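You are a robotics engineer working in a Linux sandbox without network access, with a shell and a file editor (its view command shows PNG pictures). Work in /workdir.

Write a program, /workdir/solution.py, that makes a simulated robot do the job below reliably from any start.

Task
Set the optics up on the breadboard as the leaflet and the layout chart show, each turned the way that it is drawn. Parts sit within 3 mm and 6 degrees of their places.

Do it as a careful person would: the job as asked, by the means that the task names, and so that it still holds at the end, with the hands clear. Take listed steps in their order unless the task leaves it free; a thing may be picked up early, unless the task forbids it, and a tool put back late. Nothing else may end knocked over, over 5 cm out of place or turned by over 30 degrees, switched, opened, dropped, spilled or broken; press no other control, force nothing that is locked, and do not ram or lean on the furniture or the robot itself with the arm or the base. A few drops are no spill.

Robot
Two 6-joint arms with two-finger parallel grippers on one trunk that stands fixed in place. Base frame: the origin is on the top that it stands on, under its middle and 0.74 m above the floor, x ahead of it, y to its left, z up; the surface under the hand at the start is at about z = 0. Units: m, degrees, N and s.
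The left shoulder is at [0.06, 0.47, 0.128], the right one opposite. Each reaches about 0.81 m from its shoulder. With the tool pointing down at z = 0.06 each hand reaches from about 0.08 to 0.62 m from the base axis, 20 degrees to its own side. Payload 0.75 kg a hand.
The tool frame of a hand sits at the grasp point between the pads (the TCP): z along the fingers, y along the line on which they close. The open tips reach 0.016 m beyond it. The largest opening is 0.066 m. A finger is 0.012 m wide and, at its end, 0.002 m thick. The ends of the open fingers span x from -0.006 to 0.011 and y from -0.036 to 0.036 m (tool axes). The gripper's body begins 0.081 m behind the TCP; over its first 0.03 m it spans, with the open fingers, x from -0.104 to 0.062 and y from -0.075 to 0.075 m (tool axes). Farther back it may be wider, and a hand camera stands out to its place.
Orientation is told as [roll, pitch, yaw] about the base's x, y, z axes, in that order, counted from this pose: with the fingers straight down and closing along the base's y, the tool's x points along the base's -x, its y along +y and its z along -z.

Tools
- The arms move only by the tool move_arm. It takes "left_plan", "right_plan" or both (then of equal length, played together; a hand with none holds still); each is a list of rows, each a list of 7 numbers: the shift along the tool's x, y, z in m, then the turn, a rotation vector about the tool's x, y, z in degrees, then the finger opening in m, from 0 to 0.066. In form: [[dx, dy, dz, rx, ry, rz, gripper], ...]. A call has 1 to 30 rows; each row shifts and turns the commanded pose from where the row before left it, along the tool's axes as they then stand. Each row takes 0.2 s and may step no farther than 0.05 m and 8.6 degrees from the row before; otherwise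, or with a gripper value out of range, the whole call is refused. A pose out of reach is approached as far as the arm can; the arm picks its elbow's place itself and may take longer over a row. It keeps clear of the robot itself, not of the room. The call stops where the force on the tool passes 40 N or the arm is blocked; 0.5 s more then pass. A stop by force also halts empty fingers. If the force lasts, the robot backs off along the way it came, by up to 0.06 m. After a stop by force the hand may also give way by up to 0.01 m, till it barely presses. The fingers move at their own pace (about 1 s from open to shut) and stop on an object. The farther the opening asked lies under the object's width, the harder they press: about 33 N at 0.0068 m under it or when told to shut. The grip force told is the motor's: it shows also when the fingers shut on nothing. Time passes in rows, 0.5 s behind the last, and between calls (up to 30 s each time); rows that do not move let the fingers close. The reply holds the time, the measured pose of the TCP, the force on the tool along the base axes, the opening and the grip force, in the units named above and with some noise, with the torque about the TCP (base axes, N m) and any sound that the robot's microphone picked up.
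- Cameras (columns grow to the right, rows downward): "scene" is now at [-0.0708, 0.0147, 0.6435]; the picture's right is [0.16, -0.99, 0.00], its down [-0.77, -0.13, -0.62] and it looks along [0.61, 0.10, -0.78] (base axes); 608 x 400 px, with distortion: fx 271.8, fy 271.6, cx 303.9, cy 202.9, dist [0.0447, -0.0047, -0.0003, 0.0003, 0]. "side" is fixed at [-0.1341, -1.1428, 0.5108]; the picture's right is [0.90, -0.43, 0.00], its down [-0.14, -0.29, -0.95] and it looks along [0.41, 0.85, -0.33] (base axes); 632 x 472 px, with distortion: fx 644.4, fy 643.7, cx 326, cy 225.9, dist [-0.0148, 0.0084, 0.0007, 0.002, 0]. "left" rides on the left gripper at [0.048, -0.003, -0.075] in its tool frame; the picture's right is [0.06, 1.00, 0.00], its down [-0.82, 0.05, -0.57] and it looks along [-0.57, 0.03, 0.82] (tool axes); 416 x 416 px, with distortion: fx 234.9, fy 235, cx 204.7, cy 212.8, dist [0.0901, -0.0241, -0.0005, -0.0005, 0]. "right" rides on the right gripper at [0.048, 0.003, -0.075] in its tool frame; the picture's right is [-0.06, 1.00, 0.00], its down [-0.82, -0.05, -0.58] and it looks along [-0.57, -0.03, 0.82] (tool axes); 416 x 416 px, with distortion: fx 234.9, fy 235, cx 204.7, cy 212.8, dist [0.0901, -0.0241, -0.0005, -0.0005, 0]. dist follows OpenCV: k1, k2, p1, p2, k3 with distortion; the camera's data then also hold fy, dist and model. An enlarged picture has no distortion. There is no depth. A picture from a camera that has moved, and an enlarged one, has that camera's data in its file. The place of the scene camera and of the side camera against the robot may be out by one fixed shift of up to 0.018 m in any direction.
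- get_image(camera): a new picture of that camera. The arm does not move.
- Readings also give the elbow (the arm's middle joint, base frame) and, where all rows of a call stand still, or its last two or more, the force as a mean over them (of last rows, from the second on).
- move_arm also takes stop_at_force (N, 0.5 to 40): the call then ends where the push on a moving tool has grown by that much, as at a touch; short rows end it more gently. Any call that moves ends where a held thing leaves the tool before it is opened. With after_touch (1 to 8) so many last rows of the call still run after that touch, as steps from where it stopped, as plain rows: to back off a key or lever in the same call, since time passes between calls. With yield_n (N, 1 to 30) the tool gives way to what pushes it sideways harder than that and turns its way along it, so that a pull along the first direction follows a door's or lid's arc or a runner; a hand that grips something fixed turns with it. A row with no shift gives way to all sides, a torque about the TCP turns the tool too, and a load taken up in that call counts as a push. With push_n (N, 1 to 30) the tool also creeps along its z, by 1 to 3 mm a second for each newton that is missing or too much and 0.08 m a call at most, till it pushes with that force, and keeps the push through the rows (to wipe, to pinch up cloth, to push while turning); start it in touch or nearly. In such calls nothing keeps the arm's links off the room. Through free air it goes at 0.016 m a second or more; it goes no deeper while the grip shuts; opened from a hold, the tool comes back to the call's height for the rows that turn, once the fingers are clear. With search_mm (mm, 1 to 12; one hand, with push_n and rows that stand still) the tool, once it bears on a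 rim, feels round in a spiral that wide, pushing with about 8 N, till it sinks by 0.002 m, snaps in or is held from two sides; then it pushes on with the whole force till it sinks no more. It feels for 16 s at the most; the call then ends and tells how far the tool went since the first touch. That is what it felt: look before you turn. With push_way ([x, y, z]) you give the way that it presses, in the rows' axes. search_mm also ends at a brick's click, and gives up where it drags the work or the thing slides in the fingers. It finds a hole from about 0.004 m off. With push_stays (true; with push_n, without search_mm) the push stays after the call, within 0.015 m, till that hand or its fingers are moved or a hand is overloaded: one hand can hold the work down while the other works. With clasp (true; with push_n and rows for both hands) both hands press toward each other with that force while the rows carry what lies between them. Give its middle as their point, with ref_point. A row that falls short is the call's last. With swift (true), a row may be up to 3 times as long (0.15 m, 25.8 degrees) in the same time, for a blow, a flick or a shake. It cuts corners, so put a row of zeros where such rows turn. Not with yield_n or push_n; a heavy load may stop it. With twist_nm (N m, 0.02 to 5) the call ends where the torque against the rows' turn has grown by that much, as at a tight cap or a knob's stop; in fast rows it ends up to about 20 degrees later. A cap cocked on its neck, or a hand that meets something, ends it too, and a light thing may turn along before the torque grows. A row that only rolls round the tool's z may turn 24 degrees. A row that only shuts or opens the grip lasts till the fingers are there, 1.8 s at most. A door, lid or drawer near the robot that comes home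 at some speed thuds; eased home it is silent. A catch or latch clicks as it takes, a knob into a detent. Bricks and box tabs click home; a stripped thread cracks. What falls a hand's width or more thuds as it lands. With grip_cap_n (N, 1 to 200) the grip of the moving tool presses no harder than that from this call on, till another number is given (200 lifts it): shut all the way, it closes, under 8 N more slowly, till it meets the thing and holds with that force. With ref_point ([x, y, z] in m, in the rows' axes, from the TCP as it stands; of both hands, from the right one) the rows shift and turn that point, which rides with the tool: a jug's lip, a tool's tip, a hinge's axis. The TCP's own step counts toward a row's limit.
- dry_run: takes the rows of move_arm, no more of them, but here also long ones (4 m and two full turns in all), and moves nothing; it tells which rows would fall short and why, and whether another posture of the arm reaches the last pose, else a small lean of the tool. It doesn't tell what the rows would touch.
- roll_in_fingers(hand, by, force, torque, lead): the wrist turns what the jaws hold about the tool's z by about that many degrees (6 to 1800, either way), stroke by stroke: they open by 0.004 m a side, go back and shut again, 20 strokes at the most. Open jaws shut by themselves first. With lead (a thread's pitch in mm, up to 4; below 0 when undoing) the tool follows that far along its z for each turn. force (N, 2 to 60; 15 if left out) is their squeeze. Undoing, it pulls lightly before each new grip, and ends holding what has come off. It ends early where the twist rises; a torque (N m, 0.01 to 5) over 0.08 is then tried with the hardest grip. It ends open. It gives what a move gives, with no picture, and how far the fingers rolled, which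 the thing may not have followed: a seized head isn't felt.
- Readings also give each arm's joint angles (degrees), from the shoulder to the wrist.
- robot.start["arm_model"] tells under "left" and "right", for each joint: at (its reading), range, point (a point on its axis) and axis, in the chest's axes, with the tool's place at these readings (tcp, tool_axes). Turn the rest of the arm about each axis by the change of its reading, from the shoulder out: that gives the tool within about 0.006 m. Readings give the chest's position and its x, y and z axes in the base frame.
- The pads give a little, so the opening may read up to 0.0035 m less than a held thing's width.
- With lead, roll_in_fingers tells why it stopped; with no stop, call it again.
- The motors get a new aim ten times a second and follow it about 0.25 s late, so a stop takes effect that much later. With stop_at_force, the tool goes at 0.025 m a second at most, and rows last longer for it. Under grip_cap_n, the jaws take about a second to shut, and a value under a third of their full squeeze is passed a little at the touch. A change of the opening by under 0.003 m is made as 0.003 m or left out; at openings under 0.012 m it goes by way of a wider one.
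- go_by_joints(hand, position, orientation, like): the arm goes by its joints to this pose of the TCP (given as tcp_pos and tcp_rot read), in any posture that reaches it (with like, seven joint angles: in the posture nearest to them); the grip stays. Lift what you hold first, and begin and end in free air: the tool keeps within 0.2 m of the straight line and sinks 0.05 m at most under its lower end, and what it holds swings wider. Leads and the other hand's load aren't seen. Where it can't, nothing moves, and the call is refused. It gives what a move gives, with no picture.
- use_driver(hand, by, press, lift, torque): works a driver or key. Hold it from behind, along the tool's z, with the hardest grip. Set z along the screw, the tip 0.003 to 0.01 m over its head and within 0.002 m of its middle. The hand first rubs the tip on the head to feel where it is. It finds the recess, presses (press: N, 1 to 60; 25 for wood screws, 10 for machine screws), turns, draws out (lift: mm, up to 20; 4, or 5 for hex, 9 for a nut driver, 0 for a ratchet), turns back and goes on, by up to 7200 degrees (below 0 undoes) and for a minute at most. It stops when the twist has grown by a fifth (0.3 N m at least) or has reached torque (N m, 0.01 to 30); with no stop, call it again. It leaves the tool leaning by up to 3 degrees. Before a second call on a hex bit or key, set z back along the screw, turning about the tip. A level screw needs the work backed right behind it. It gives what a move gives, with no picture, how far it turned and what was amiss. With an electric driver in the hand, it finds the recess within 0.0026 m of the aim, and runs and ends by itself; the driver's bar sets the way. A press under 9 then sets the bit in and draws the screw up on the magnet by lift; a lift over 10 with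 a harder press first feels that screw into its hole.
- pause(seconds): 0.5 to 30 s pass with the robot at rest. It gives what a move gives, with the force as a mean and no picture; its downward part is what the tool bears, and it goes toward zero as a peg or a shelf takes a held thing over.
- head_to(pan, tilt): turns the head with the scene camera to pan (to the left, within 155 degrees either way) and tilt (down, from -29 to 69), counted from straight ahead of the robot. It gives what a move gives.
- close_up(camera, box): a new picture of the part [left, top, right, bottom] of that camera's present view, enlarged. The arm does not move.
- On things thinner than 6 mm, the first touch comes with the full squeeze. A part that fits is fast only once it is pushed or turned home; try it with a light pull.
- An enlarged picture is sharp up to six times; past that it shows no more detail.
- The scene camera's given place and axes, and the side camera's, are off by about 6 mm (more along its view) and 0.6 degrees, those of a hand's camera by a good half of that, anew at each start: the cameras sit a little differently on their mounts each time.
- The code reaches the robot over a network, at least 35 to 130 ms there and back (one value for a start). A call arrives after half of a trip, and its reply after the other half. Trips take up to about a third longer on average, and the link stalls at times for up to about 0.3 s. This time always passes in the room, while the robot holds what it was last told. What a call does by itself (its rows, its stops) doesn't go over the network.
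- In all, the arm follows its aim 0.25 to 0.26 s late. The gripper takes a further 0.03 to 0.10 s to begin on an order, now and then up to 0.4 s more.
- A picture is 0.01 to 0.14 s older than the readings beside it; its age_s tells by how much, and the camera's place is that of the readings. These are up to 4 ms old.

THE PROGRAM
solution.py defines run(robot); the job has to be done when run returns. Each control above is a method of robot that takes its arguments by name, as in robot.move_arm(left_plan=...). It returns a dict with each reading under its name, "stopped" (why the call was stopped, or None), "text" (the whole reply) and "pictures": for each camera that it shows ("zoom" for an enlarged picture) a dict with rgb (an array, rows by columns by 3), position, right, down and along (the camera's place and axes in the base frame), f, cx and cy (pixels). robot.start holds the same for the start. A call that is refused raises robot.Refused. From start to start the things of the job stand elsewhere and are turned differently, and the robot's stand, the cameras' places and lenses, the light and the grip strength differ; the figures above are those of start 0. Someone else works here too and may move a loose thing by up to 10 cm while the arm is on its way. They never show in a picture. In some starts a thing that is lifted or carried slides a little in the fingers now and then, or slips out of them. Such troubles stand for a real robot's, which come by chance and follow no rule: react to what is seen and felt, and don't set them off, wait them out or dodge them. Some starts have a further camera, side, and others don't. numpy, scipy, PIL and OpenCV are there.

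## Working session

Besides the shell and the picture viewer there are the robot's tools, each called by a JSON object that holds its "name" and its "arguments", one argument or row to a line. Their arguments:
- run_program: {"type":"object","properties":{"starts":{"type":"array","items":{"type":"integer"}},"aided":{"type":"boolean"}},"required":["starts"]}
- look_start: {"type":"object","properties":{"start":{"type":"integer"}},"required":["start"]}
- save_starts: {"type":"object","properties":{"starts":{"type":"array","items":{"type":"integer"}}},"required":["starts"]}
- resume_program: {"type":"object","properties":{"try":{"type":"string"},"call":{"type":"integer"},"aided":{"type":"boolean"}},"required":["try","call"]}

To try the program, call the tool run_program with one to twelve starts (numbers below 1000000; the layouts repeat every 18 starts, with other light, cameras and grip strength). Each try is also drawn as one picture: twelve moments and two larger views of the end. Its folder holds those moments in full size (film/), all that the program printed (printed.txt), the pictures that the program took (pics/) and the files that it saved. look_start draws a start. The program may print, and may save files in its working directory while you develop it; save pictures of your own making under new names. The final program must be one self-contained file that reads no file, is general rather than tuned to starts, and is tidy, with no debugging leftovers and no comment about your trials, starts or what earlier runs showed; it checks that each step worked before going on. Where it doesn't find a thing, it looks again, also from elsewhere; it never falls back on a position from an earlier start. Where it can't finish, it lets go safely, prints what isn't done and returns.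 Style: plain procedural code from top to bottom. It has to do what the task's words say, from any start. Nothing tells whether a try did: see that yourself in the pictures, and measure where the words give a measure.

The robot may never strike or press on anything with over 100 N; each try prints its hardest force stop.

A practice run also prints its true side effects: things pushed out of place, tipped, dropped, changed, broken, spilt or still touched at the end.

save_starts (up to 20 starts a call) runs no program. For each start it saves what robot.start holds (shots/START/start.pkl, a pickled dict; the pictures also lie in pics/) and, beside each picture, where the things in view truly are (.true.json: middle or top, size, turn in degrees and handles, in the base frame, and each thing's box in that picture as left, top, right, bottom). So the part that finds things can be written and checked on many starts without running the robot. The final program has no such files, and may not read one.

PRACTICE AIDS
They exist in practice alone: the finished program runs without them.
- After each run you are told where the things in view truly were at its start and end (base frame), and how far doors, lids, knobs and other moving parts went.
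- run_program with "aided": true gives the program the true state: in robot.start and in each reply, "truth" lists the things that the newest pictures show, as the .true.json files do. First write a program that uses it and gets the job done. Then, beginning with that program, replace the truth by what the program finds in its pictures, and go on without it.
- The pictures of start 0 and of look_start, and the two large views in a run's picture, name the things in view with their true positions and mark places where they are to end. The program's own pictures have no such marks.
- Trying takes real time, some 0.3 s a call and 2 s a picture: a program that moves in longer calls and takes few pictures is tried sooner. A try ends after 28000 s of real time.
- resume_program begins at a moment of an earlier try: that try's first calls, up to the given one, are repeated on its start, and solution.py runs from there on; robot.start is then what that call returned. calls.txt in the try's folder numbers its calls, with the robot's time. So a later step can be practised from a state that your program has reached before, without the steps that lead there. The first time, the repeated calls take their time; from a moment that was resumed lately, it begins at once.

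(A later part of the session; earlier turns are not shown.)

```bash
cd /workdir; sed -n 1,420p solution.py
```

```text
"""Sets the optics up on the breadboard, step by step as the leaflet shows.

The program carries shape models of the bench and of the parts. It fits them to the camera pictures, plans
collision-free pick-and-place moves among them, and checks every move by sight.

Lengths are in metres, except in the model tables, which are in millimetres. Poses are 4 x 4 matrices in the
frame of the breadboard: the origin is on the table under its middle, x points away from the robot, y to the left.
"""
import re
from collections import Counter
from functools import lru_cache

import cv2
import numpy as np
from scipy import ndimage
from scipy.optimize import least_squares
from scipy.sparse.csgraph import dijkstra
from scipy.spatial import ConvexHull
from scipy.spatial.distance import cdist
from scipy.spatial.transform import Rotation

MM = 0.001


# ---------------------------------------------------------------------------------------------------- poses

def pose(rotation, place=(0, 0, 0)):
    """A pose, or a stack of poses, from rotation matrices and places."""
    T = np.zeros(np.broadcast_shapes(np.shape(rotation)[:-2], np.shape(place)[:-1]) + (4, 4))
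    T[..., :3, :3], T[..., :3, 3], T[..., 3, 3] = rotation, place, 1
    return T


def shift(x=0.0, y=0.0, z=0.0):
    return pose(np.eye(3), np.stack(np.broadcast_arrays(x, y, z), -1))


def spin(axis, radians):
    """Rotation matrices about the axis 'x', 'y' or 'z'."""
    k = 'xyz'.index(axis)
    i, j = (k + 1) % 3, (k + 2) % 3
    R = np.zeros(np.shape(radians) + (3, 3))
    R[..., k, k] = 1
    R[..., i, i] = R[..., j, j] = np.cos(radians)
    R[..., j, i], R[..., i, j] = np.sin(radians), -np.sin(radians)
    return R


def turn(axis, degrees):
    return pose(spin(axis, np.radians(degrees)))


def inverse(T):
    R = np.swapaxes(T[..., :3, :3], -1, -2)
    return pose(R, -(R @ T[..., :3, 3:])[..., 0])


def carry(T, points):
    """The points (a table, or a single one) as the pose or poses carry them."""
    place = T[..., :3, 3] if np.ndim(points) == 1 else T[..., None, :3, 3]
    return points @ np.swapaxes(T[..., :3, :3], -1, -2) + place


def nudge(step):
    """The pose that belongs to a shift and a rotation vector."""
    return pose(Rotation.from_rotvec(step[..., 3:]).as_matrix(), step[..., :3])


def gap(A, B):
    """The shift and the rotation vector that lead from A to B, in the axes of A."""
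    D = inverse(A) @ B
    return np.concatenate([D[..., :3, 3], Rotation.from_matrix(D[..., :3, :3]).as_rotvec()], -1)


def length(vectors):
    return np.linalg.norm(vectors, axis=-1)


def unit(vectors):
    return vectors / (length(vectors)[..., None] + 1e-12)


def lattice(*axes):
    """All combinations of the given values, one in each row."""
    return np.stack(np.meshgrid(*axes, indexing='ij'), -1).reshape(-1, len(axes))


def spread(reach, step):
    """Values from -reach to reach, zero among them."""
    count = round(reach / step)
    return np.arange(-count, count + 1) * step


def directions(count):
    """Unit vectors spread evenly over the sphere."""
    k = np.arange(count) + 0.5
    z, around = 1 - 2 * k / count, k * np.pi * (3 - 5 ** 0.5)
    return np.c_[np.sqrt(1 - z * z) * np.cos(around), np.sqrt(1 - z * z) * np.sin(around), z]


def heading(way):
    """Poses whose z axis points along the given directions."""
    return pose(spin('z', np.arctan2(way[..., 1], way[..., 0])) @ spin('y', np.arccos(unit(way)[..., 2])))


def stack(poses):
    return poses.reshape(-1, 4, 4)


# --------------------------------------------------------------------------------------------------- shapes
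# A model is made of pieces: convex solids, and flat marks that are painted on them.

FAR = 0.06


def solid(corners, paint):
    return dict(points=np.array(corners, float) * MM, paint=paint, facing=None)


def box(centre, size, paint, chamfer=0.0):
    signs = lattice((-1, 1), (-1, 1), (-1, 1))
    corners = np.concatenate([signs * (np.array(size) / 2 - chamfer * (1 - row)) for row in np.eye(3)])
    return solid(np.unique(corners, axis=0) + centre, paint)


def circle(axis, centre, diameter, sides):
    angles = np.arange(sides) * 2 * np.pi / sides
    radius = diameter / 2 * (1 + (np.pi / sides) ** 2 / 3)
    rim = np.c_[np.zeros(sides), radius * np.cos(angles), radius * np.sin(angles)]
    return np.roll(rim, 'xyz'.index(axis), axis=1) + centre


def rod(axis, centre, diameter, span, paint, sides=20):
    along = np.eye(3)['xyz'.index(axis)] * span / 2
    rim = circle(axis, centre, diameter, sides)
    return solid(np.r_[rim - along, rim + along], paint)


def mark(outline, facing, paint):
    return dict(points=np.array(outline, float) * MM, paint=paint, facing=np.array(facing, float))


def spot(axis, side, centre, diameter, paint, sides=16):
    return mark(circle(axis, centre, diameter, sides), side * np.eye(3)['xyz'.index(axis)], paint)


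def patch(x, y, z, dx, dy, paint):
    corners = [[x + a * dx / 2, y + b * dy / 2, z] for a, b in ((-1, -1), (1, -1), (1, 1), (-1, 1))]
    return mark(corners, (0, 0, 1), paint)


def edges_of(pieces, spacing):
    """Points along all edges, each with the edge's direction and the normals of the faces beside it."""
    lines = []
    for piece in pieces:
        points, facing = piece['points'], piece['facing']
        if facing is not None:
            lines += [np.r_[a, b, facing, facing] for a, b in zip(points, np.roll(points, -1, 0))]
            continue
        hull = ConvexHull(points)
        normal = hull.equations[:, :3]
        for i, (corners, beside) in enumerate(zip(hull.simplices, hull.neighbors)):
            for c, j in enumerate(beside):
                if j > i and normal[i] @ normal[j] < 0.9999:
                    lines.append(np.r_[points[np.delete(corners, c)].ravel(), normal[i], normal[j]])
    start, end, left, right = np.split(np.array(lines), 4, axis=1)
    count = np.maximum(1, np.round(length(end - start) / spacing)).astype(int)
    k = np.repeat(np.arange(len(count)), count)
    along = np.concatenate([(np.arange(n) + 0.5) / n for n in count])
    bend = (left * right).sum(1)[k]
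    painted = bend > 0.99999
    return dict(at=start[k] + along[:, None] * (end - start)[k], way=unit(end - start)[k], left=left[k],
                right=right[k], sharp=painted | (bend < 0.75), lift=left[k] * painted[:, None] * 0.0015,
                weight=(length(end - start) / count / MM)[k])


def skin_of(pieces, spacing):
    """Points scattered over all faces, each with its normal, its paint and the area that it stands for."""
    random = np.random.default_rng(0)
    at, normal, paint = np.zeros((0, 3)), np.zeros((0, 3)), np.zeros(0, str)
    for piece in pieces:
        points = piece['points']
        if piece['facing'] is None:
            hull = ConvexHull(points)
            triangles, facing = points[hull.simplices], hull.equations[:, :3]
        else:
            triangles = np.stack([points, np.roll(points, 1, 0), 0 * points + points.mean(0)], 1)
            facing = np.tile(piece['facing'], (len(points), 1))
        area = np.cumsum(length(np.cross(triangles[:, 1] - triangles[:, 0], triangles[:, 2] - triangles[:, 0]))) / 2
        k = np.searchsorted(area, np.arange(spacing ** 2 / 2, area[-1], spacing ** 2))
        new = np.einsum('ij,ijk->ik', random.dirichlet(np.ones(3), len(k)), triangles[k])
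        keep = np.ones(len(at), bool)
        if piece['facing'] is not None:
            outline = ConvexHull(np.r_[points - 0.002 * piece['facing'], points + 0.002 * piece['facing']])
            keep = (at @ outline.equations[:, :3].T + outline.equations[:, 3]).max(1) > 0
        at, normal = np.r_[at[keep], new], np.r_[normal[keep], facing[k]]
        paint = np.r_[paint[keep], [piece['paint']] * len(k)]
    return dict(at=at, normal=normal, paint=paint, weight=(spacing / MM) ** 2)


def distance_grid(solids, faces, step):
    """Signed distances to the solids on a grid that reaches FAR beyond them."""
    corners = np.concatenate(solids)
    origin = corners.min(0) - FAR
    grid = np.full(np.ceil((corners.max(0) + FAR - origin) / step).astype(int) + 1, FAR, 'f4')
    for points, planes in zip(solids, faces):
        first = ((points.min(0) - origin) / step).astype(int) - 4
        last = ((points.max(0) - origin) / step).astype(int) + 6
        x, y, z = np.ix_(*[origin[i] + step * np.arange(first[i], last[i]) for i in range(3)])
        block = grid[tuple(map(slice, first, last))]
        away = np.full(block.shape, -FAR)
        for a, b, c, d in planes:
            np.maximum(away, a * x + b * y + (c * z + d), out=away)
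        np.minimum(block, away, out=block)
    rough = ndimage.distance_transform_edt(grid > step / 2) * step
    return dict(grid=np.where(rough > 2.5 * step, rough, grid).clip(None, FAR).astype('f4'), origin=origin, step=step)


def build(pieces, spacing=0.002):
    """Everything that seeing and planning need to know about a shape."""
    solids = [piece['points'] for piece in pieces if piece['facing'] is None]
    faces = [np.unique(ConvexHull(points).equations.round(6) + 0.0, axis=0) for points in solids]
    corners = np.concatenate(solids)
    centre = (corners.min(0) + corners.max(0)) / 2
    middles = np.array([points.mean(0) for points in solids])
    return dict(pieces=pieces, faces=faces, middles=middles, corners=corners, centre=centre,
                radii=np.array([length(points - middle).max() for points, middle in zip(solids, middles)]),
                radius=length(corners - centre).max(), edges=edges_of(pieces, spacing),
                skin=skin_of(pieces, 1.5 * spacing), **distance_grid(solids, faces, spacing))


def distance(model, points):
    """How far points in the model's frame lie outside it, up to FAR."""
    cells = (points - model['origin']) / model['step']
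    within = ((cells > 0) & (cells < np.array(model['grid'].shape) - 1)).all(-1)
    away = np.full(within.shape, FAR)
    away[within] = ndimage.map_coordinates(model['grid'], cells[within].T, order=1, prefilter=False)
    return away


def shadowed(model, points, eye):
    """Which points the model's solids hide from the eye, all in the model's frame."""
    hidden = np.zeros(len(points), bool)
    rays, toward = eye - points, eye - model['middles']
    near = length(toward) ** 2 - (unit(rays) @ toward.T) ** 2 < model['radii'] ** 2
    for i in np.flatnonzero(near.any(0)):
        k, planes = np.flatnonzero(near[:, i] & ~hidden), model['faces'][i]
        slope = rays[k] @ planes[:, :3].T + 1e-12
        t = -(points[k] @ planes[:, :3].T + planes[:, 3] + 1e-4) / slope
        hidden[k] = np.where(slope < 0, t, 0).max(1).clip(0) < np.where(slope > 0, t, 1).min(1).clip(None, 1)
    return hidden


# -------------------------------------------------------------------------------------- the job and its things

# The leaflet's steps. For each part: its place on the layout chart (mm) and the way that it faces (degrees).
STEPS = [
    [('iris', 100, -40, 90), ('half-wave plate', 100, 30, 90), ('isolator', 100, 100, -90),
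     ('fibre collimator', 100, 170, -90)],
    [('lens', 0, -100, 0), ('photodiode', 52, -100, 180), ('mirror', 100, -170, 135), ('mirror', -55, -170, 45)],
    [('quarter-wave plate', -55, 75, 90), ('filter', -55, 125, 90), ('mirror', -55, 175, -90)],
    [('vapour cell', -55, -8, 90), ('beam dump', -112, -100, 0), ('splitter cube', -55, -100, 0)],
    [('shield', -55, -8, 90)],
]
RINGS = {'iris': 'brass', 'half-wave plate': 'blue', 'quarter-wave plate': 'orange', 'lens': 'white'}
POSTED = [*RINGS, 'fibre collimator', 'photodiode', 'mirror', 'beam dump']
TWO_FACED = [*RINGS, 'filter', 'vapour cell', 'splitter cube', 'shield']
FOUR_SIDED = ['filter', 'vapour cell']
TRAY_FLOOR = {'isolator': 69.6, 'filter': 64.8, 'splitter cube': 67.7, 'vapour cell': 68.7, 'shield': 67.8}

# How far the table reaches from the board's middle (m), and heights on the bench (mm).
TABLE = np.array([0.41, 0.65])
BOARD, RACK, HOLDER, COLLAR = 12.7, 7.9, 29.1, 21.8
# How far a sheet stands out in front of its easel (m).
SHEET = 0.006
# Post holders: place, height of the plate under them, and the way that the thumbscrew points.
HOLDERS = ([(x, y, BOARD, 1, 0) for x, y in
            ((100, 170), (100, 30), (100, -40), (100, -170), (-55, -170), (-55, 75), (-55, 175))]
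           + [(x, -100, BOARD, 0, -1) for x in (52, 0, -112)]
           + [(44 * i, y - 35 * (-1) ** i, RACK, 0, (-1) ** i) for y in (-305, 305) for i in range(-2, 3)])
# Trays: place, height of the rim, size.
TRAYS = [(100, 100, 74.6, 31.4, 46.9, 10), (-55, 125, 69.8, 42, 22, 10), (-55, -100, 72.7, 36, 36.2, 10),
         (-55, -8, 72.8, 33.6, 76.1, 5.2)]
LABELS = [(71.2, 170.4, 35.4), (71.2, 100.2, 52.7), (71.2, 30.2, 52.7), (71.2, -39.8, 29.8), (64.3, -178, 41.2),
          (48.1, -61.9, 35.4), (0.3, -64, 29.8), (-26.6, -135.8, 29.8), (-83.7, 175.3, 41.2), (-83.7, 74.2, 52.7),
          (-90.7, -174.1, 41.2), (-102.7, 124.4, 41.2), (-102.7, -4.8, 81.8), (-119.7, -64, 29.8)]
BEAM_LINES = [(100.2, 0, 3, 340), (-54.8, 2.5, 3, 345), (22.5, -170, 155, 3), (-31, -100, 162, 3)]


def bench_pieces():
    """The breadboard and the two racks, with their holders, trays and markings."""
    pieces = [box((0, 0, BOARD / 2), (280, 420, BOARD), 'steel', 0.8), box((-55, -8, 66.1), (42.6, 85, 3), 'black')]
    pieces += [box((0, y, RACK / 2), (240, 120, RACK), 'dark', 0.8) for y in (-305, 305)]
    for x, y, z, a, b in HOLDERS:
        pieces += [rod('z', (x, y, z + 2), 30, 4, 'steel'), rod('z', (x, y, z + HOLDER / 2), 24.3, HOLDER, 'black'),
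                   spot('z', 1, (x, y, z + HOLDER - 0.3), 13.3, 'hollow'),
                   rod('x' if a else 'y', (x + a * 18.9, y + b * 18.9, z + 17.8), 10.6, 5.3, 'black', 8)]
    for x, y, z, dx, dy, dz in TRAYS:
        pieces += [rod('z', (x, y, BOARD + 1.7), 30.4, 3.4, 'steel'),
                   rod('z', (x, y, (BOARD + z - 6) / 2), 24.3, z - 6 - BOARD, 'steel'),
                   box((x, y, z - dz / 2), (dx, dy, dz), 'black'), patch(x, y, z, dx - 3.4, dy - 3.4, 'hollow')]
    pieces += [patch(x, y, BOARD, 12, width, 'white') for x, y, width in LABELS]
    pieces += [patch(x, y, BOARD, dx, dy, 'red') for x, y, dx, dy in BEAM_LINES]
    for x, y in lattice(np.arange(-112.5, 113, 25), np.arange(-187.5, 188, 25)):
        uncovered = all(abs(x - a) > 10 or abs(y - b) > width / 2 + 4 for a, b, width in LABELS)
        if uncovered and all(np.hypot(x - holder[0], y - holder[1]) > 18 for holder in HOLDERS):
            pieces.append(spot('z', 1, (x, y, BOARD), 5.15, 'black', 8))
    return pieces


def both_ends(x, z, diameter, paint):
    return [spot('x', side, (side * x, 0, z), diameter, paint) for side in (1, -1)]


def head_pieces(kind):
    """What sits on top of a part's post."""
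    if kind in RINGS:
        lever = [rod('z', (0, 0, 83.6), 3.7, 11.2, 'steel', 8)] if kind == 'iris' else []
        return [rod('x', (0, 0, 62.2), 37.1, 11.8, RINGS[kind], 28), box((0, 0, 44), (11.3, 13.2, 4), RINGS[kind]),
                *both_ends(5.9, 62.2, 24, 'glass'), *lever]
    if kind == 'fibre collimator':
        return [box((0, 0, 60.2), (12, 34, 36), 'green', 2.7), rod('x', (8.85, 0, 62), 17.7, 17.7, 'steel'),
                spot('x', 1, (17.7, 0, 62), 9.7, 'glass'), rod('x', (-7.8, 0, 62), 8.5, 15.6, 'black', 12)]
    if kind == 'photodiode':
        return [box((-2, 0, 62.2), (20, 30, 40), 'red', 2), rod('x', (6.4, 0, 62.2), 21.2, 12.8, 'steel'),
                spot('x', 1, (12.8, 0, 62.2), 11.6, 'black'), rod('z', (-2.9, 0, 86.2), 8.7, 12.6, 'steel', 12)]
    if kind == 'beam dump':
        fins = [rod('x', (x, 0, 62.5), 30.8, 1.9, 'black') for x in range(-11, 10, 5)]
        return [*fins, rod('x', (-2.9, 0, 62.5), 20.5, 25.8, 'black'), rod('x', (13.3, 0, 62.5), 21.5, 7, 'bright'),
                spot('x', 1, (16.8, 0, 62.5), 11.6, 'black'), box((0, 0, 46), (14, 12, 8), 'black')]
    screws = [piece for s in (12, -12) for piece in
              (rod('x', (-22, s, 62 + s), 11.3, 7, 'black', 8), rod('x', (-16, s, 62 + s), 4.8, 5.5, 'brass', 10))]
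    return [box((-10.6, 0, 62), (8, 38, 40), 'steel', 1.8), box((-1.6, 0, 63), (7, 36, 36), 'steel', 1.6),
            box((-4.3, 0, 42.5), (19.3, 16, 2), 'steel'), rod('x', (1.4, 0, 62), 28, 3.2, 'black'),
            spot('x', 1, (3, 0, 62), 25.6, 'glass', 20), *screws]


def part_pieces(kind):
    """A part in its own frame: the origin under its foot, z up, x the way that it faces."""
    if kind in POSTED:
        post = np.concatenate([circle('z', (0, 0, z), width, 20) for z, width in ((0.4, 10.8), (2, 12.4), (43, 12.4))])
        return [solid(post, 'steel'), rod('z', (0, 0, 25), 20.8, 4.4, 'steel'), *head_pieces(kind)]
    if kind == 'isolator':
        arrow = [(-16.9, -2.8), (1.8, -2.8), (1.8, -8.9), (17, 0), (1.8, 8.9), (1.8, 2.8), (-16.9, 2.8)]
        return [box((0, 0, 13), (40, 26, 26), 'yellow', 1.5), rod('x', (0, 0, 13), 12.1, 46, 'steel', 12),
                mark([(x, y, 26) for x, y in arrow], (0, 0, 1), 'black')]
    if kind == 'splitter cube':
        diagonal = [(14, -11.5, 30), (-11.5, 14, 30), (-14, 11.5, 30), (11.5, -14, 30)]
        return [box((0, 0, 15), (30, 30, 30), 'purple', 1.5), mark(diagonal, (0, 0, 1), 'white'),
                *both_ends(15, 15, 16.8, 'black'), *[spot('y', s, (0, 15 * s, 15), 16.8, 'black') for s in (1, -1)]]
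    if kind == 'vapour cell':
        caps = [box((x, 0, 14), (8, 28, 28), 'white', 1) for x in (31, -31)]
        return [rod('x', (0, 0, 14), 24.9, 56, 'glass'), *caps, *both_ends(35, 14, 17.6, 'black')]
    if kind == 'filter':
        return [box((0, 0, 18), (16, 36, 36), 'brown', 1.5), *both_ends(8, 18, 23.1, 'glass')]
    return [box((0, 0, 16.3), (82.8, 40.6, 32.6), 'grey'), *both_ends(41.4, 14, 8.2, 'black'),
            mark(patch(0, 0, 0, 79, 37, 'black')['points'] / MM, (0, 0, -1), 'black')]


def finger_pieces():
    """One finger in the tool's frame, with its tip at y = 0."""
    sections = [(16.5, -1.8, 8.2, 0, 1.4), (-30, -19.3, 17.4, 4.9, 22.4), (-50, -29, 29, 6, 27), (-62, -29, 29, 6, 27)]
    corners = [(x, y, z) for z, x0, x1, y0, y1 in sections for x in (x0, x1) for y in (y0, y1)]
    return [solid(corners, 'black'), box((0, 16.5, -71.5), (40, 23, 19), 'black')]


@lru_cache(None)
def model_of(kind):
    if kind == 'bench':
        return build(bench_pieces(), 0.0025)
    if kind == 'easel':
        corners = [(x, y, z) for x, z in ((0, 0), (160, 265), (193, 0)) for y in (-210, 210)]
        return build([solid(corners, 'white')], 0.006)
    if kind == 'arm base':
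        return build([rod('z', (0, 0, 6), 216, 12, 'black'), rod('z', (0, 0, 90), 128, 180, 'black'),
                      box((-120, 0, 35), (130, 130, 70), 'black')], 0.006)
    if kind == 'mast':
        return build([rod('z', (0, 0, 35), 120, 70, 'black'), rod('z', (-20, 0, 300), 104, 600, 'black')], 0.006)
    if kind == 'palm':
        return build([box((0, 0, -91), (64, 150, 20), 'black'), box((-70, 0, -123), (74, 46, 50), 'black'),
                      box((51, 0, -82), (24, 24, 26), 'black'), rod('z', (0, 0, -170), 84, 140, 'black')], 0.008)
    if kind == 'left finger':
        return build(finger_pieces())
    if kind == 'right finger':
        return build([dict(piece, points=piece['points'] * (1, -1, 1)) for piece in finger_pieces()])
    return build(part_pieces(kind))


def body(kind, T, **more):
    """A thing at a pose."""
    return dict(kind=kind, model=model_of(kind), T=T, **more)


def middle_of(thing):
    return carry(thing['T'], thing['model']['centre'])


def plate_height(points):
    """The height of the table, the racks or the board under the points."""
    x, y = np.abs(points[..., 0]) / MM, np.abs(points[..., 1]) / MM
    return (BOARD * ((x < 140) & (y < 210)) + RACK * ((x < 120) & (np.abs(y - 305) < 60))) * MM


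def seat_pose(kind, x, y, facing):
    """The pose of a part that is seated in the holder or tray at this place."""
    z = TRAY_FLOOR.get(kind, (BOARD if abs(y) < 210 else RACK) + HOLDER - COLLAR)
    return shift(x * MM, y * MM, z * MM) @ turn('z', facing)


GOALS = [dict(kind=kind, T=seat_pose(kind, x, y, facing), step=number, name=f'{kind} at ({x}, {y}) mm')
         for number, step in enumerate(STEPS) for kind, x, y, facing in step]


def twins(kind, T):
    """The pose and, for a part that is the same at both ends, the pose turned about."""
    return T @ turn('z', np.array([0, 180] if kind in TWO_FACED else [0]))


def in_place(part, goal):
    """Whether the part is where the goal wants it."""
```

{"name": "run_program", "arguments": {
  "starts": [516,517,518,519,520,521]
}}

```text
start 516: the program ran to its end; ended at 1673 s after 1327 calls; force stops 0; side effects: none; picture: runs/051_start516/film.png
truly, at the start (base frame, m): fibre collimator middle [0.397, -0.186, 0.052], turned 105.0 degrees; half-wave plate middle [0.187, 0.061, 0.041], turned -18.0 degrees; brass iris middle [0.474, -0.458, 0.045], turned 20.0 degrees; silver mirror middle [0.484, 0.214, 0.026], turned 118.0 degrees; silver mirror middle [0.296, -0.301, 0.024], turned -136.0 degrees; silver mirror middle [0.26, 0.349, 0.024], turned 65.0 degrees; quarter-wave plate middle [0.347, -0.069, 0.053], turned 28.0 degrees; focusing lens middle [0.346, 0.12, 0.053], turned 131.0 degrees; red photodiode middle [0.383, 0.005, 0.025], turned 92.0 degrees; beam dump middle [0.423, -0.038, 0.052], turned 83.0 degrees; optical isolator middle [0.128, -0.285, 0.013], turned 101.0 degrees; splitter cube middle [0.175, 0.276, 0.015], turned -117.0 degrees; vapour cell middle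 [0.211, -0.396, 0.014], turned -12.0 degrees; magnetic shield middle [0.093, 0.276, 0.017], turned -12.0 degrees; filter block middle [0.252, -0.475, 0.018], turned -46.0 degrees; layout chart middle [0.637, -0.221, 0.133], turned -96.0 degrees
truly, at the end (base frame, m): fibre collimator middle [0.46, 0.169, 0.06], turned 0.0 degrees; half-wave plate middle [0.46, 0.03, 0.061], turned -1.0 degrees; brass iris middle [0.46, -0.04, 0.065], turned 0.0 degrees; silver mirror middle [0.305, 0.183, 0.062], turned 0.0 degrees; silver mirror middle [0.465, -0.175, 0.062], turned -135.0 degrees; silver mirror middle [0.3, -0.175, 0.062], turned 135.0 degrees; quarter-wave plate middle [0.305, 0.074, 0.061], turned 0.0 degrees; focusing lens middle [0.36, -0.1, 0.061], turned 90.0 degrees; red photodiode middle [0.411, -0.1, 0.067], turned -90.0 degrees; beam dump middle [0.25, -0.1, 0.06], turned 90.0 degrees; optical isolator middle [0.46, 0.1, 0.083], turned -90.0 degrees; splitter cube middle [0.305, -0.1, 0.083], turned 90.0 degrees; vapour cell middle [0.305, -0.008, 0.083], turned -90.0 degrees; magnetic shield middle [0.305, -0.007, 0.085], turned 90.0 degrees; filter block middle [0.305, 0.124, 0.083], turned 180.0 degrees
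Setback: the left arm stopped in row 5 (left hand): the held thing left the tool; the commanded pose is now the measured one.
Setback: the photodiode has slipped out of the fingers.
Setback: the right arm stopped in row 6 (right hand): the held thing left the tool; the commanded pose is now the measured one.
Setback: the photodiode has slipped out of the fingers.
Setback: the right arm stopped in row 6 (right hand): the held thing left the tool; the commanded pose is now the measured one.
Setback: the vapour cell has slipped out of the fingers.
All parts are set up as the chart shows.

start 517: the program ran to its end; ended at 1310 s after 965 calls; force stops 0; side effects: none; picture: runs/051_start517/film.png
truly, at the start (base frame, m): fibre collimator middle [0.092, -0.33, 0.039], turned 116.0 degrees; half-wave plate middle [0.241, 0.244, 0.053], turned -76.0 degrees; brass iris middle [0.442, -0.148, 0.045], turned -109.0 degrees; silver mirror middle [0.328, 0.329, 0.017], turned -91.0 degrees; silver mirror middle [0.436, -0.265, 0.019], turned 156.0 degrees; silver mirror middle [0.305, 0.134, 0.029], turned 137.0 degrees; quarter-wave plate middle [0.339, 0.015, 0.053], turned -28.0 degrees; focusing lens middle [0.138, 0.154, 0.053], turned -138.0 degrees; red photodiode middle [0.111, 0.066, 0.047], turned 157.0 degrees; beam dump middle [0.259, -0.156, 0.047], turned -136.0 degrees; optical isolator middle [0.11, -0.144, 0.013], turned -2.0 degrees; splitter cube middle [0.433, 0.358, 0.015], turned 142.0 degrees; vapour cell middle [0.295, -0.346, 0.014], turned 95.0 degrees; magnetic shield middle [0.25, 0.607, 0.017], turned 170.0 degrees; filter block middle [0.424, -0.054, 0.018], turned 89.0 degrees; layout chart middle [0.569,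 -0.125, 0.133], turned -90.0 degrees
truly, at the end (base frame, m): fibre collimator middle [0.36, 0.269, 0.06], turned 0.0 degrees; half-wave plate middle [0.36, 0.13, 0.061], turned 178.0 degrees; brass iris middle [0.36, 0.06, 0.065], turned 0.0 degrees; silver mirror middle [0.2, -0.076, 0.062], turned 135.0 degrees; silver mirror middle [0.366, -0.076, 0.062], turned -134.0 degrees; silver mirror middle [0.205, 0.283, 0.062], turned 0.0 degrees; quarter-wave plate middle [0.205, 0.174, 0.061], turned -1.0 degrees; focusing lens middle [0.26, 0.0, 0.061], turned 90.0 degrees; red photodiode middle [0.311, 0.0, 0.067], turned -90.0 degrees; beam dump middle [0.15, 0.0, 0.06], turned 90.0 degrees; optical isolator middle [0.36, 0.2, 0.083], turned -90.0 degrees; splitter cube middle [0.205, 0.0, 0.083], turned 90.0 degrees; vapour cell middle [0.205, 0.092, 0.083], turned -90.0 degrees; magnetic shield middle [0.205, 0.093, 0.085], turned -90.0 degrees; filter block middle [0.205, 0.224, 0.083], turned 179.0 degrees; leaflet middle [0.569, 0.325, 0.133], turned -90.0 degrees
All parts are set up as the chart shows.

start 518: the program ran to its end; ended at 1418 s after 1101 calls; force stops 0; side effects: none; picture: runs/051_start518/film.png
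truly, at the start (base frame, m): fibre collimator middle [0.167, -0.263, 0.039], turned -176.0 degrees; half-wave plate middle [0.453, 0.461, 0.041], turned 114.0 degrees; brass iris middle [0.312, -0.381, 0.045], turned 150.0 degrees; silver mirror middle [0.255, 0.068, 0.029], turned 65.0 degrees; silver mirror middle [0.423, 0.011, 0.029], turned 8.0 degrees; silver mirror middle [0.52, 0.476, 0.019], turned -162.0 degrees; quarter-wave plate middle [0.461, -0.085, 0.053], turned 26.0 degrees; focusing lens middle [0.369, 0.236, 0.053], turned 141.0 degrees; red photodiode middle [0.273, 0.206, 0.059], turned 52.0 degrees; beam dump middle [0.188, -0.38, 0.039], turned -70.0 degrees; optical isolator middle [0.255, -0.46, 0.013], turned -126.0 degrees; splitter cube middle [0.344, 0.532, 0.015], turned 27.0 degrees; vapour cell middle [0.433, -0.458, 0.014], turned 38.0 degrees; magnetic shield middle [0.492, 0.57, 0.017], turned 108.0 degrees; filter block middle [0.43, -0.339, 0.018], turned -139.0 degrees; leaflet middle [0.669, 0.275, 0.133], turned -90.0 degrees
truly, at the end (base frame, m): fibre collimator middle [0.46, 0.219, 0.06], turned 0.0 degrees; half-wave plate middle [0.46, 0.08, 0.061], turned -1.0 degrees; brass iris middle [0.46, 0.01, 0.065], turned 0.0 degrees; silver mirror middle [0.299, -0.125, 0.062], turned 135.0 degrees; silver mirror middle [0.305, 0.233, 0.062], turned 0.0 degrees; silver mirror middle [0.465, -0.125, 0.062], turned -135.0 degrees; quarter-wave plate middle [0.305, 0.124, 0.061], turned -3.0 degrees; focusing lens middle [0.36, -0.05, 0.061], turned 90.0 degrees; red photodiode middle [0.411, -0.05, 0.067], turned -90.0 degrees; beam dump middle [0.25, -0.05, 0.06], turned 89.0 degrees; optical isolator middle [0.46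, 0.151, 0.083], turned -90.0 degrees; splitter cube middle [0.305, -0.05, 0.083], turned 90.0 degrees; vapour cell middle [0.305, 0.042, 0.083], turned 90.0 degrees; magnetic shield middle [0.305, 0.042, 0.085], turned -90.0 degrees; filter block middle [0.305, 0.174, 0.083], turned 180.0 degrees
Setback: the isolator is not where it was.
All parts are set up as the chart shows.

start 519: the program ran to its end; ended at 1303 s after 1006 calls; force stops 0; side effects: none; picture: runs/051_start519/film.png
truly, at the start (base frame, m): fibre collimator middle [0.322, -0.362, 0.047], turned -177.0 degrees; half-wave plate middle [0.485, 0.199, 0.041], turned 54.0 degrees; brass iris middle [0.338, -0.167, 0.022], turned 175.0 degrees; silver mirror middle [0.302, 0.025, 0.029], turned 152.0 degrees; silver mirror middle [0.372, -0.061, 0.029], turned -111.0 degrees; silver mirror middle [0.217, 0.232, 0.017], turned -89.0 degrees; quarter-wave plate middle [0.481, -0.428, 0.041], turned -96.0 degrees; focusing lens middle [0.207, 0.043, 0.053], turned -159.0 degrees; red photodiode middle [0.284, 0.491, 0.047], turned -103.0 degrees; beam dump middle [0.397, -0.489, 0.039], turned -36.0 degrees; optical isolator middle [0.276, -0.455, 0.013], turned 40.0 degrees; splitter cube middle [0.106, 0.317, 0.015], turned 140.0 degrees; vapour cell middle [0.121, -0.283, 0.014], turned 33.0 degrees; magnetic shield middle [0.128, 0.171, 0.017], turned -130.0 degrees; filter block middle [0.477, -0.295, 0.018], turned 62.0 degrees; leaflet middle [0.619, 0.225, 0.133], turned -90.0 degrees
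truly, at the end (base frame, m): fibre collimator middle [0.41, 0.169, 0.06], turned 0.0 degrees; half-wave plate middle [0.41, 0.03, 0.061], turned 2.0 degrees; brass iris middle [0.41, -0.04, 0.065], turned -1.0 degrees; silver mirror middle [0.25, -0.175, 0.062], turned 135.0 degrees; silver mirror middle [0.416, -0.175, 0.062], turned -135.0 degrees; silver mirror middle [0.255, 0.182, 0.062], turned 0.0 degrees; quarter-wave plate middle [0.255, 0.074, 0.061], turned -1.0 degrees; focusing lens middle [0.31, -0.1, 0.061], turned 90.0 degrees; red photodiode middle [0.361, -0.1, 0.067], turned -90.0 degrees; beam dump middle [0.199, -0.1, 0.06], turned 90.0 degrees; optical isolator middle [0.41, 0.1, 0.083], turned -90.0 degrees; splitter cube middle [0.255, -0.1, 0.083], turned -90.0 degrees; vapour cell middle [0.255, -0.008, 0.083], turned 90.0 degrees; magnetic shield middle [0.256, -0.007, 0.085], turned 90.0 degrees; filter block middle [0.255, 0.124, 0.083], turned 180.0 degrees
All parts are set up as the chart shows.

start 520: the program ran to its end; ended at 1579 s after 1159 calls; force stops 0; side effects: none; picture: runs/051_start520/film.png
truly, at the start (base frame, m): fibre collimator middle [0.311, -0.337, 0.039], turned -1.0 degrees; half-wave plate middle [0.34, 0.317, 0.041], turned 105.0 degrees; brass iris middle [0.279, -0.274, 0.045], turned 170.0 degrees; silver mirror middle [0.369, 0.407, 0.024], turned 109.0 degrees; silver mirror middle [0.294, -0.478, 0.019], turned 21.0 degrees; silver mirror middle [0.484, 0.459, 0.019], turned 47.0 degrees; quarter-wave plate middle [0.433, -0.025, 0.053], turned 89.0 degrees; focusing lens middle [0.241, 0.587, 0.041], turned -124.0 degrees; red photodiode middle [0.444, 0.08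, 0.059], turned 2.0 degrees; beam dump middle [0.464, -0.402, 0.039], turned -142.0 degrees; optical isolator middle [0.058, -0.245, 0.013], turned 137.0 degrees; splitter cube middle [0.11, 0.621, 0.015], turned -93.0 degrees; vapour cell middle [0.056, -0.111, 0.014], turned 11.0 degrees; magnetic shield middle [0.357, 0.562, 0.017], turned 54.0 degrees; filter block middle [0.055, -0.338, 0.018], turned -43.0 degrees; layout chart middle [0.608, -0.133, 0.133], turned -88.0 degrees
truly, at the end (base frame, m): fibre collimator middle [0.41, 0.269, 0.06], turned 0.0 degrees; half-wave plate middle [0.41, 0.13, 0.061], turned 180.0 degrees; brass iris middle [0.41, 0.06, 0.065], turned 0.0 degrees; silver mirror middle [0.255, 0.283, 0.062], turned 0.0 degrees; silver mirror middle [0.416, -0.076, 0.062], turned -135.0 degrees; silver mirror middle [0.249, -0.075, 0.062], turned 135.0 degrees; quarter-wave plate middle [0.255, 0.174, 0.061], turned 180.0 degrees; focusing lens middle [0.31, 0.0, 0.061], turned -91.0 degrees; red photodiode middle [0.362, 0.0, 0.067], turned -90.0 degrees; beam dump middle [0.2, 0.0, 0.06], turned 90.0 degrees; optical isolator middle [0.41, 0.2, 0.083], turned -90.0 degrees; splitter cube middle [0.255, 0.0, 0.083], turned -90.0 degrees; vapour cell middle [0.255, 0.092, 0.083], turned -90.0 degrees; magnetic shield middle [0.255, 0.092, 0.085], turned -90.0 degrees; filter block middle [0.255, 0.224, 0.083], turned 0.0 degrees; leaflet middle [0.601, 0.347, 0.133], turned -90.0 degrees
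All parts are set up as the chart shows.

start 521: the program ran to its end; ended at 1648 s after 1335 calls; force stops 0; side effects: none; picture: runs/051_start521/film.png
truly, at the start (base frame, m): fibre collimator middle [0.52, -0.328, 0.039], turned -167.0 degrees; half-wave plate middle [0.209, 0.192, 0.041], turned 34.0 degrees; brass iris middle [0.542, -0.233, 0.045], turned 91.0 degrees; silver mirror middle [0.481, 0.358, 0.022], turned 73.0 degrees; silver mirror middle [0.332, -0.192, 0.023], turned -114.0 degrees; silver mirror middle [0.284, 0.424, 0.019], turned 115.0 degrees; quarter-wave plate middle [0.52, -0.395, 0.041], turned 121.0 degrees; focusing lens middle [0.269, 0.143, 0.053], turned -19.0 degrees; red photodiode middle [0.344, 0.146, 0.059], turned -164.0 degrees; beam dump middle [0.419, 0.048, 0.052], turned 2.0 degrees; optical isolator middle [0.097, -0.149, 0.013], turned 98.0 degrees; splitter cube middle [0.431, 0.49, 0.015], turned 91.0 degrees; vapour cell middle [0.166, -0.269, 0.014], turned 125.0 degrees; magnetic shield middle [0.26, 0.562, 0.017], turned -75.0 degrees; filter block middle [0.214, -0.441, 0.018], turned 162.0 degrees; layout chart middle [0.669, -0.175, 0.133], turned -90.0 degrees
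truly, at the end (base frame, m): fibre collimator middle [0.46, 0.219, 0.06], turned 0.0 degrees; half-wave plate middle [0.46, 0.08, 0.061], turned 2.0 degrees; brass iris middle [0.46, 0.01, 0.065], turned -179.0 degrees; silver mirror middle [0.3, -0.125, 0.062], turned 135.0 degrees; silver mirror middle [0.305, 0.233, 0.062], turned 0.0 degrees; silver mirror middle [0.466, -0.125, 0.062], turned -135.0 degrees; quarter-wave plate middle [0.305, 0.124, 0.061], turned 179.0 degrees; focusing lens middle [0.36, -0.05, 0.061], turned -90.0 degrees; red photodiode middle [0.411, -0.05, 0.067], turned -90.0 degrees; beam dump middle [0.25, -0.05, 0.06], turned 91.0 degrees; optical isolator middle [0.46, 0.15, 0.083], turned -90.0 degrees; splitter cube middle [0.305, -0.05, 0.083], turned -90.0 degrees; vapour cell middle [0.305, 0.042, 0.083], turned 90.0 degrees; magnetic shield middle [0.304, 0.041, 0.085], turned 90.0 degrees; filter block middle [0.305, 0.174, 0.083], turned 180.0 degrees
Setback: the photodiode does not go in.
Setback: the mirror has slipped out of the fingers.
Setback: the beam dump has moved.
Setback: the beam dump has moved.
Setback: the splitter cube is not where it was.
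All parts are set up as the chart shows.
```

```bash
cd /workdir/lab; export OMP_NUM_THREADS=1 OPENBLAS_NUM_THREADS=1; cat easel.py | head -40; for s in 516 517 518 519 520 521; do python easel.py 051_start$s 2>&1 | tail -3; done
```

```text
import sys,glob,cv2,numpy as np
# shift of the two easels between the first and the last whole scene picture / film frame
for d in sorted(sum([glob.glob(f'/workdir/runs/{r}*') for r in sys.argv[1:]],[])):
    fs=sorted(glob.glob(d+'/film/*.png'))
    if not fs: continue
    ims=[cv2.imread(f,0) for f in fs]; last=ims[-1]; h,w=last.shape
    out=[]
    for k in range(1,11):
        a=ims[k]
        p=cv2.goodFeaturesToTrack(last,400,0.02,4,mask=np.pad(np.ones((h//4,w),np.uint8),((0,h-h//4),(0,0))))
        q,st,err=cv2.calcOpticalFlowPyrLK(last,a,p,None,winSize=(15,15),maxLevel=2)
        ok=(st[:,0]>0)&(err[:,0]<10); m=(q-p)[:,0]; L=p[:,0,0]<w/2
        out.append(' '.join(f"{np.percentile(np.linalg.norm(m[ok&s],axis=1),60):.1f}" if (ok&s).sum()>8 else ' - ' for s in (L,~L)))
    print(d[-13:],' | '.join(out))
/051_start516 0.2 0.2 | 0.1 0.2 | 0.1 0.2 | 0.2 0.2 | 0.1 0.2 | 0.1 0.2 | 0.1 0.2 | 0.1 0.2 | 0.1 0.2 | 0.1 0.2
/051_start517 0.2 0.3 | 0.2 0.3 | 0.3 0.3 | 0.1 0.3 | 0.2 0.3 | 0.2 0.3 | 0.2 0.3 | 0.2 0.3 | 0.2 0.3 | 0.2 0.3
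/051_start518 0.2 0.2 | 0.2 0.3 | 0.2 0.2 | 0.1 0.2 | 0.2 0.3 | 0.1 0.2 | 0.2 0.2 | 0.1 0.2 | 0.1 0.2 | 0.1 0.2
/051_start519 0.1 0.3 | 0.2 0.2 | 0.1 0.3 | 0.1 0.3 | 0.1 0.3 | 0.1 0.3 | 0.1 0.3 | 0.1 0.3 | 0.1 0.3 | 0.2 0.2
/051_start520 0.2 0.3 | 0.2 0.3 | 0.1 0.3 | 0.1 0.2 | 0.1 0.3 | 0.2 0.3 | 0.1 0.3 | 0.1 0.2 | 0.2 0.2 | 0.1 0.3
/051_start521 0.2 0.3 | 0.2 0.3 | 0.3 0.3 | 0.2 0.3 | 0.3 0.3 | 0.2 0.3 | 0.2 0.3 | 0.2 0.3 | 0.2 0.3 | 0.3 0.2
```

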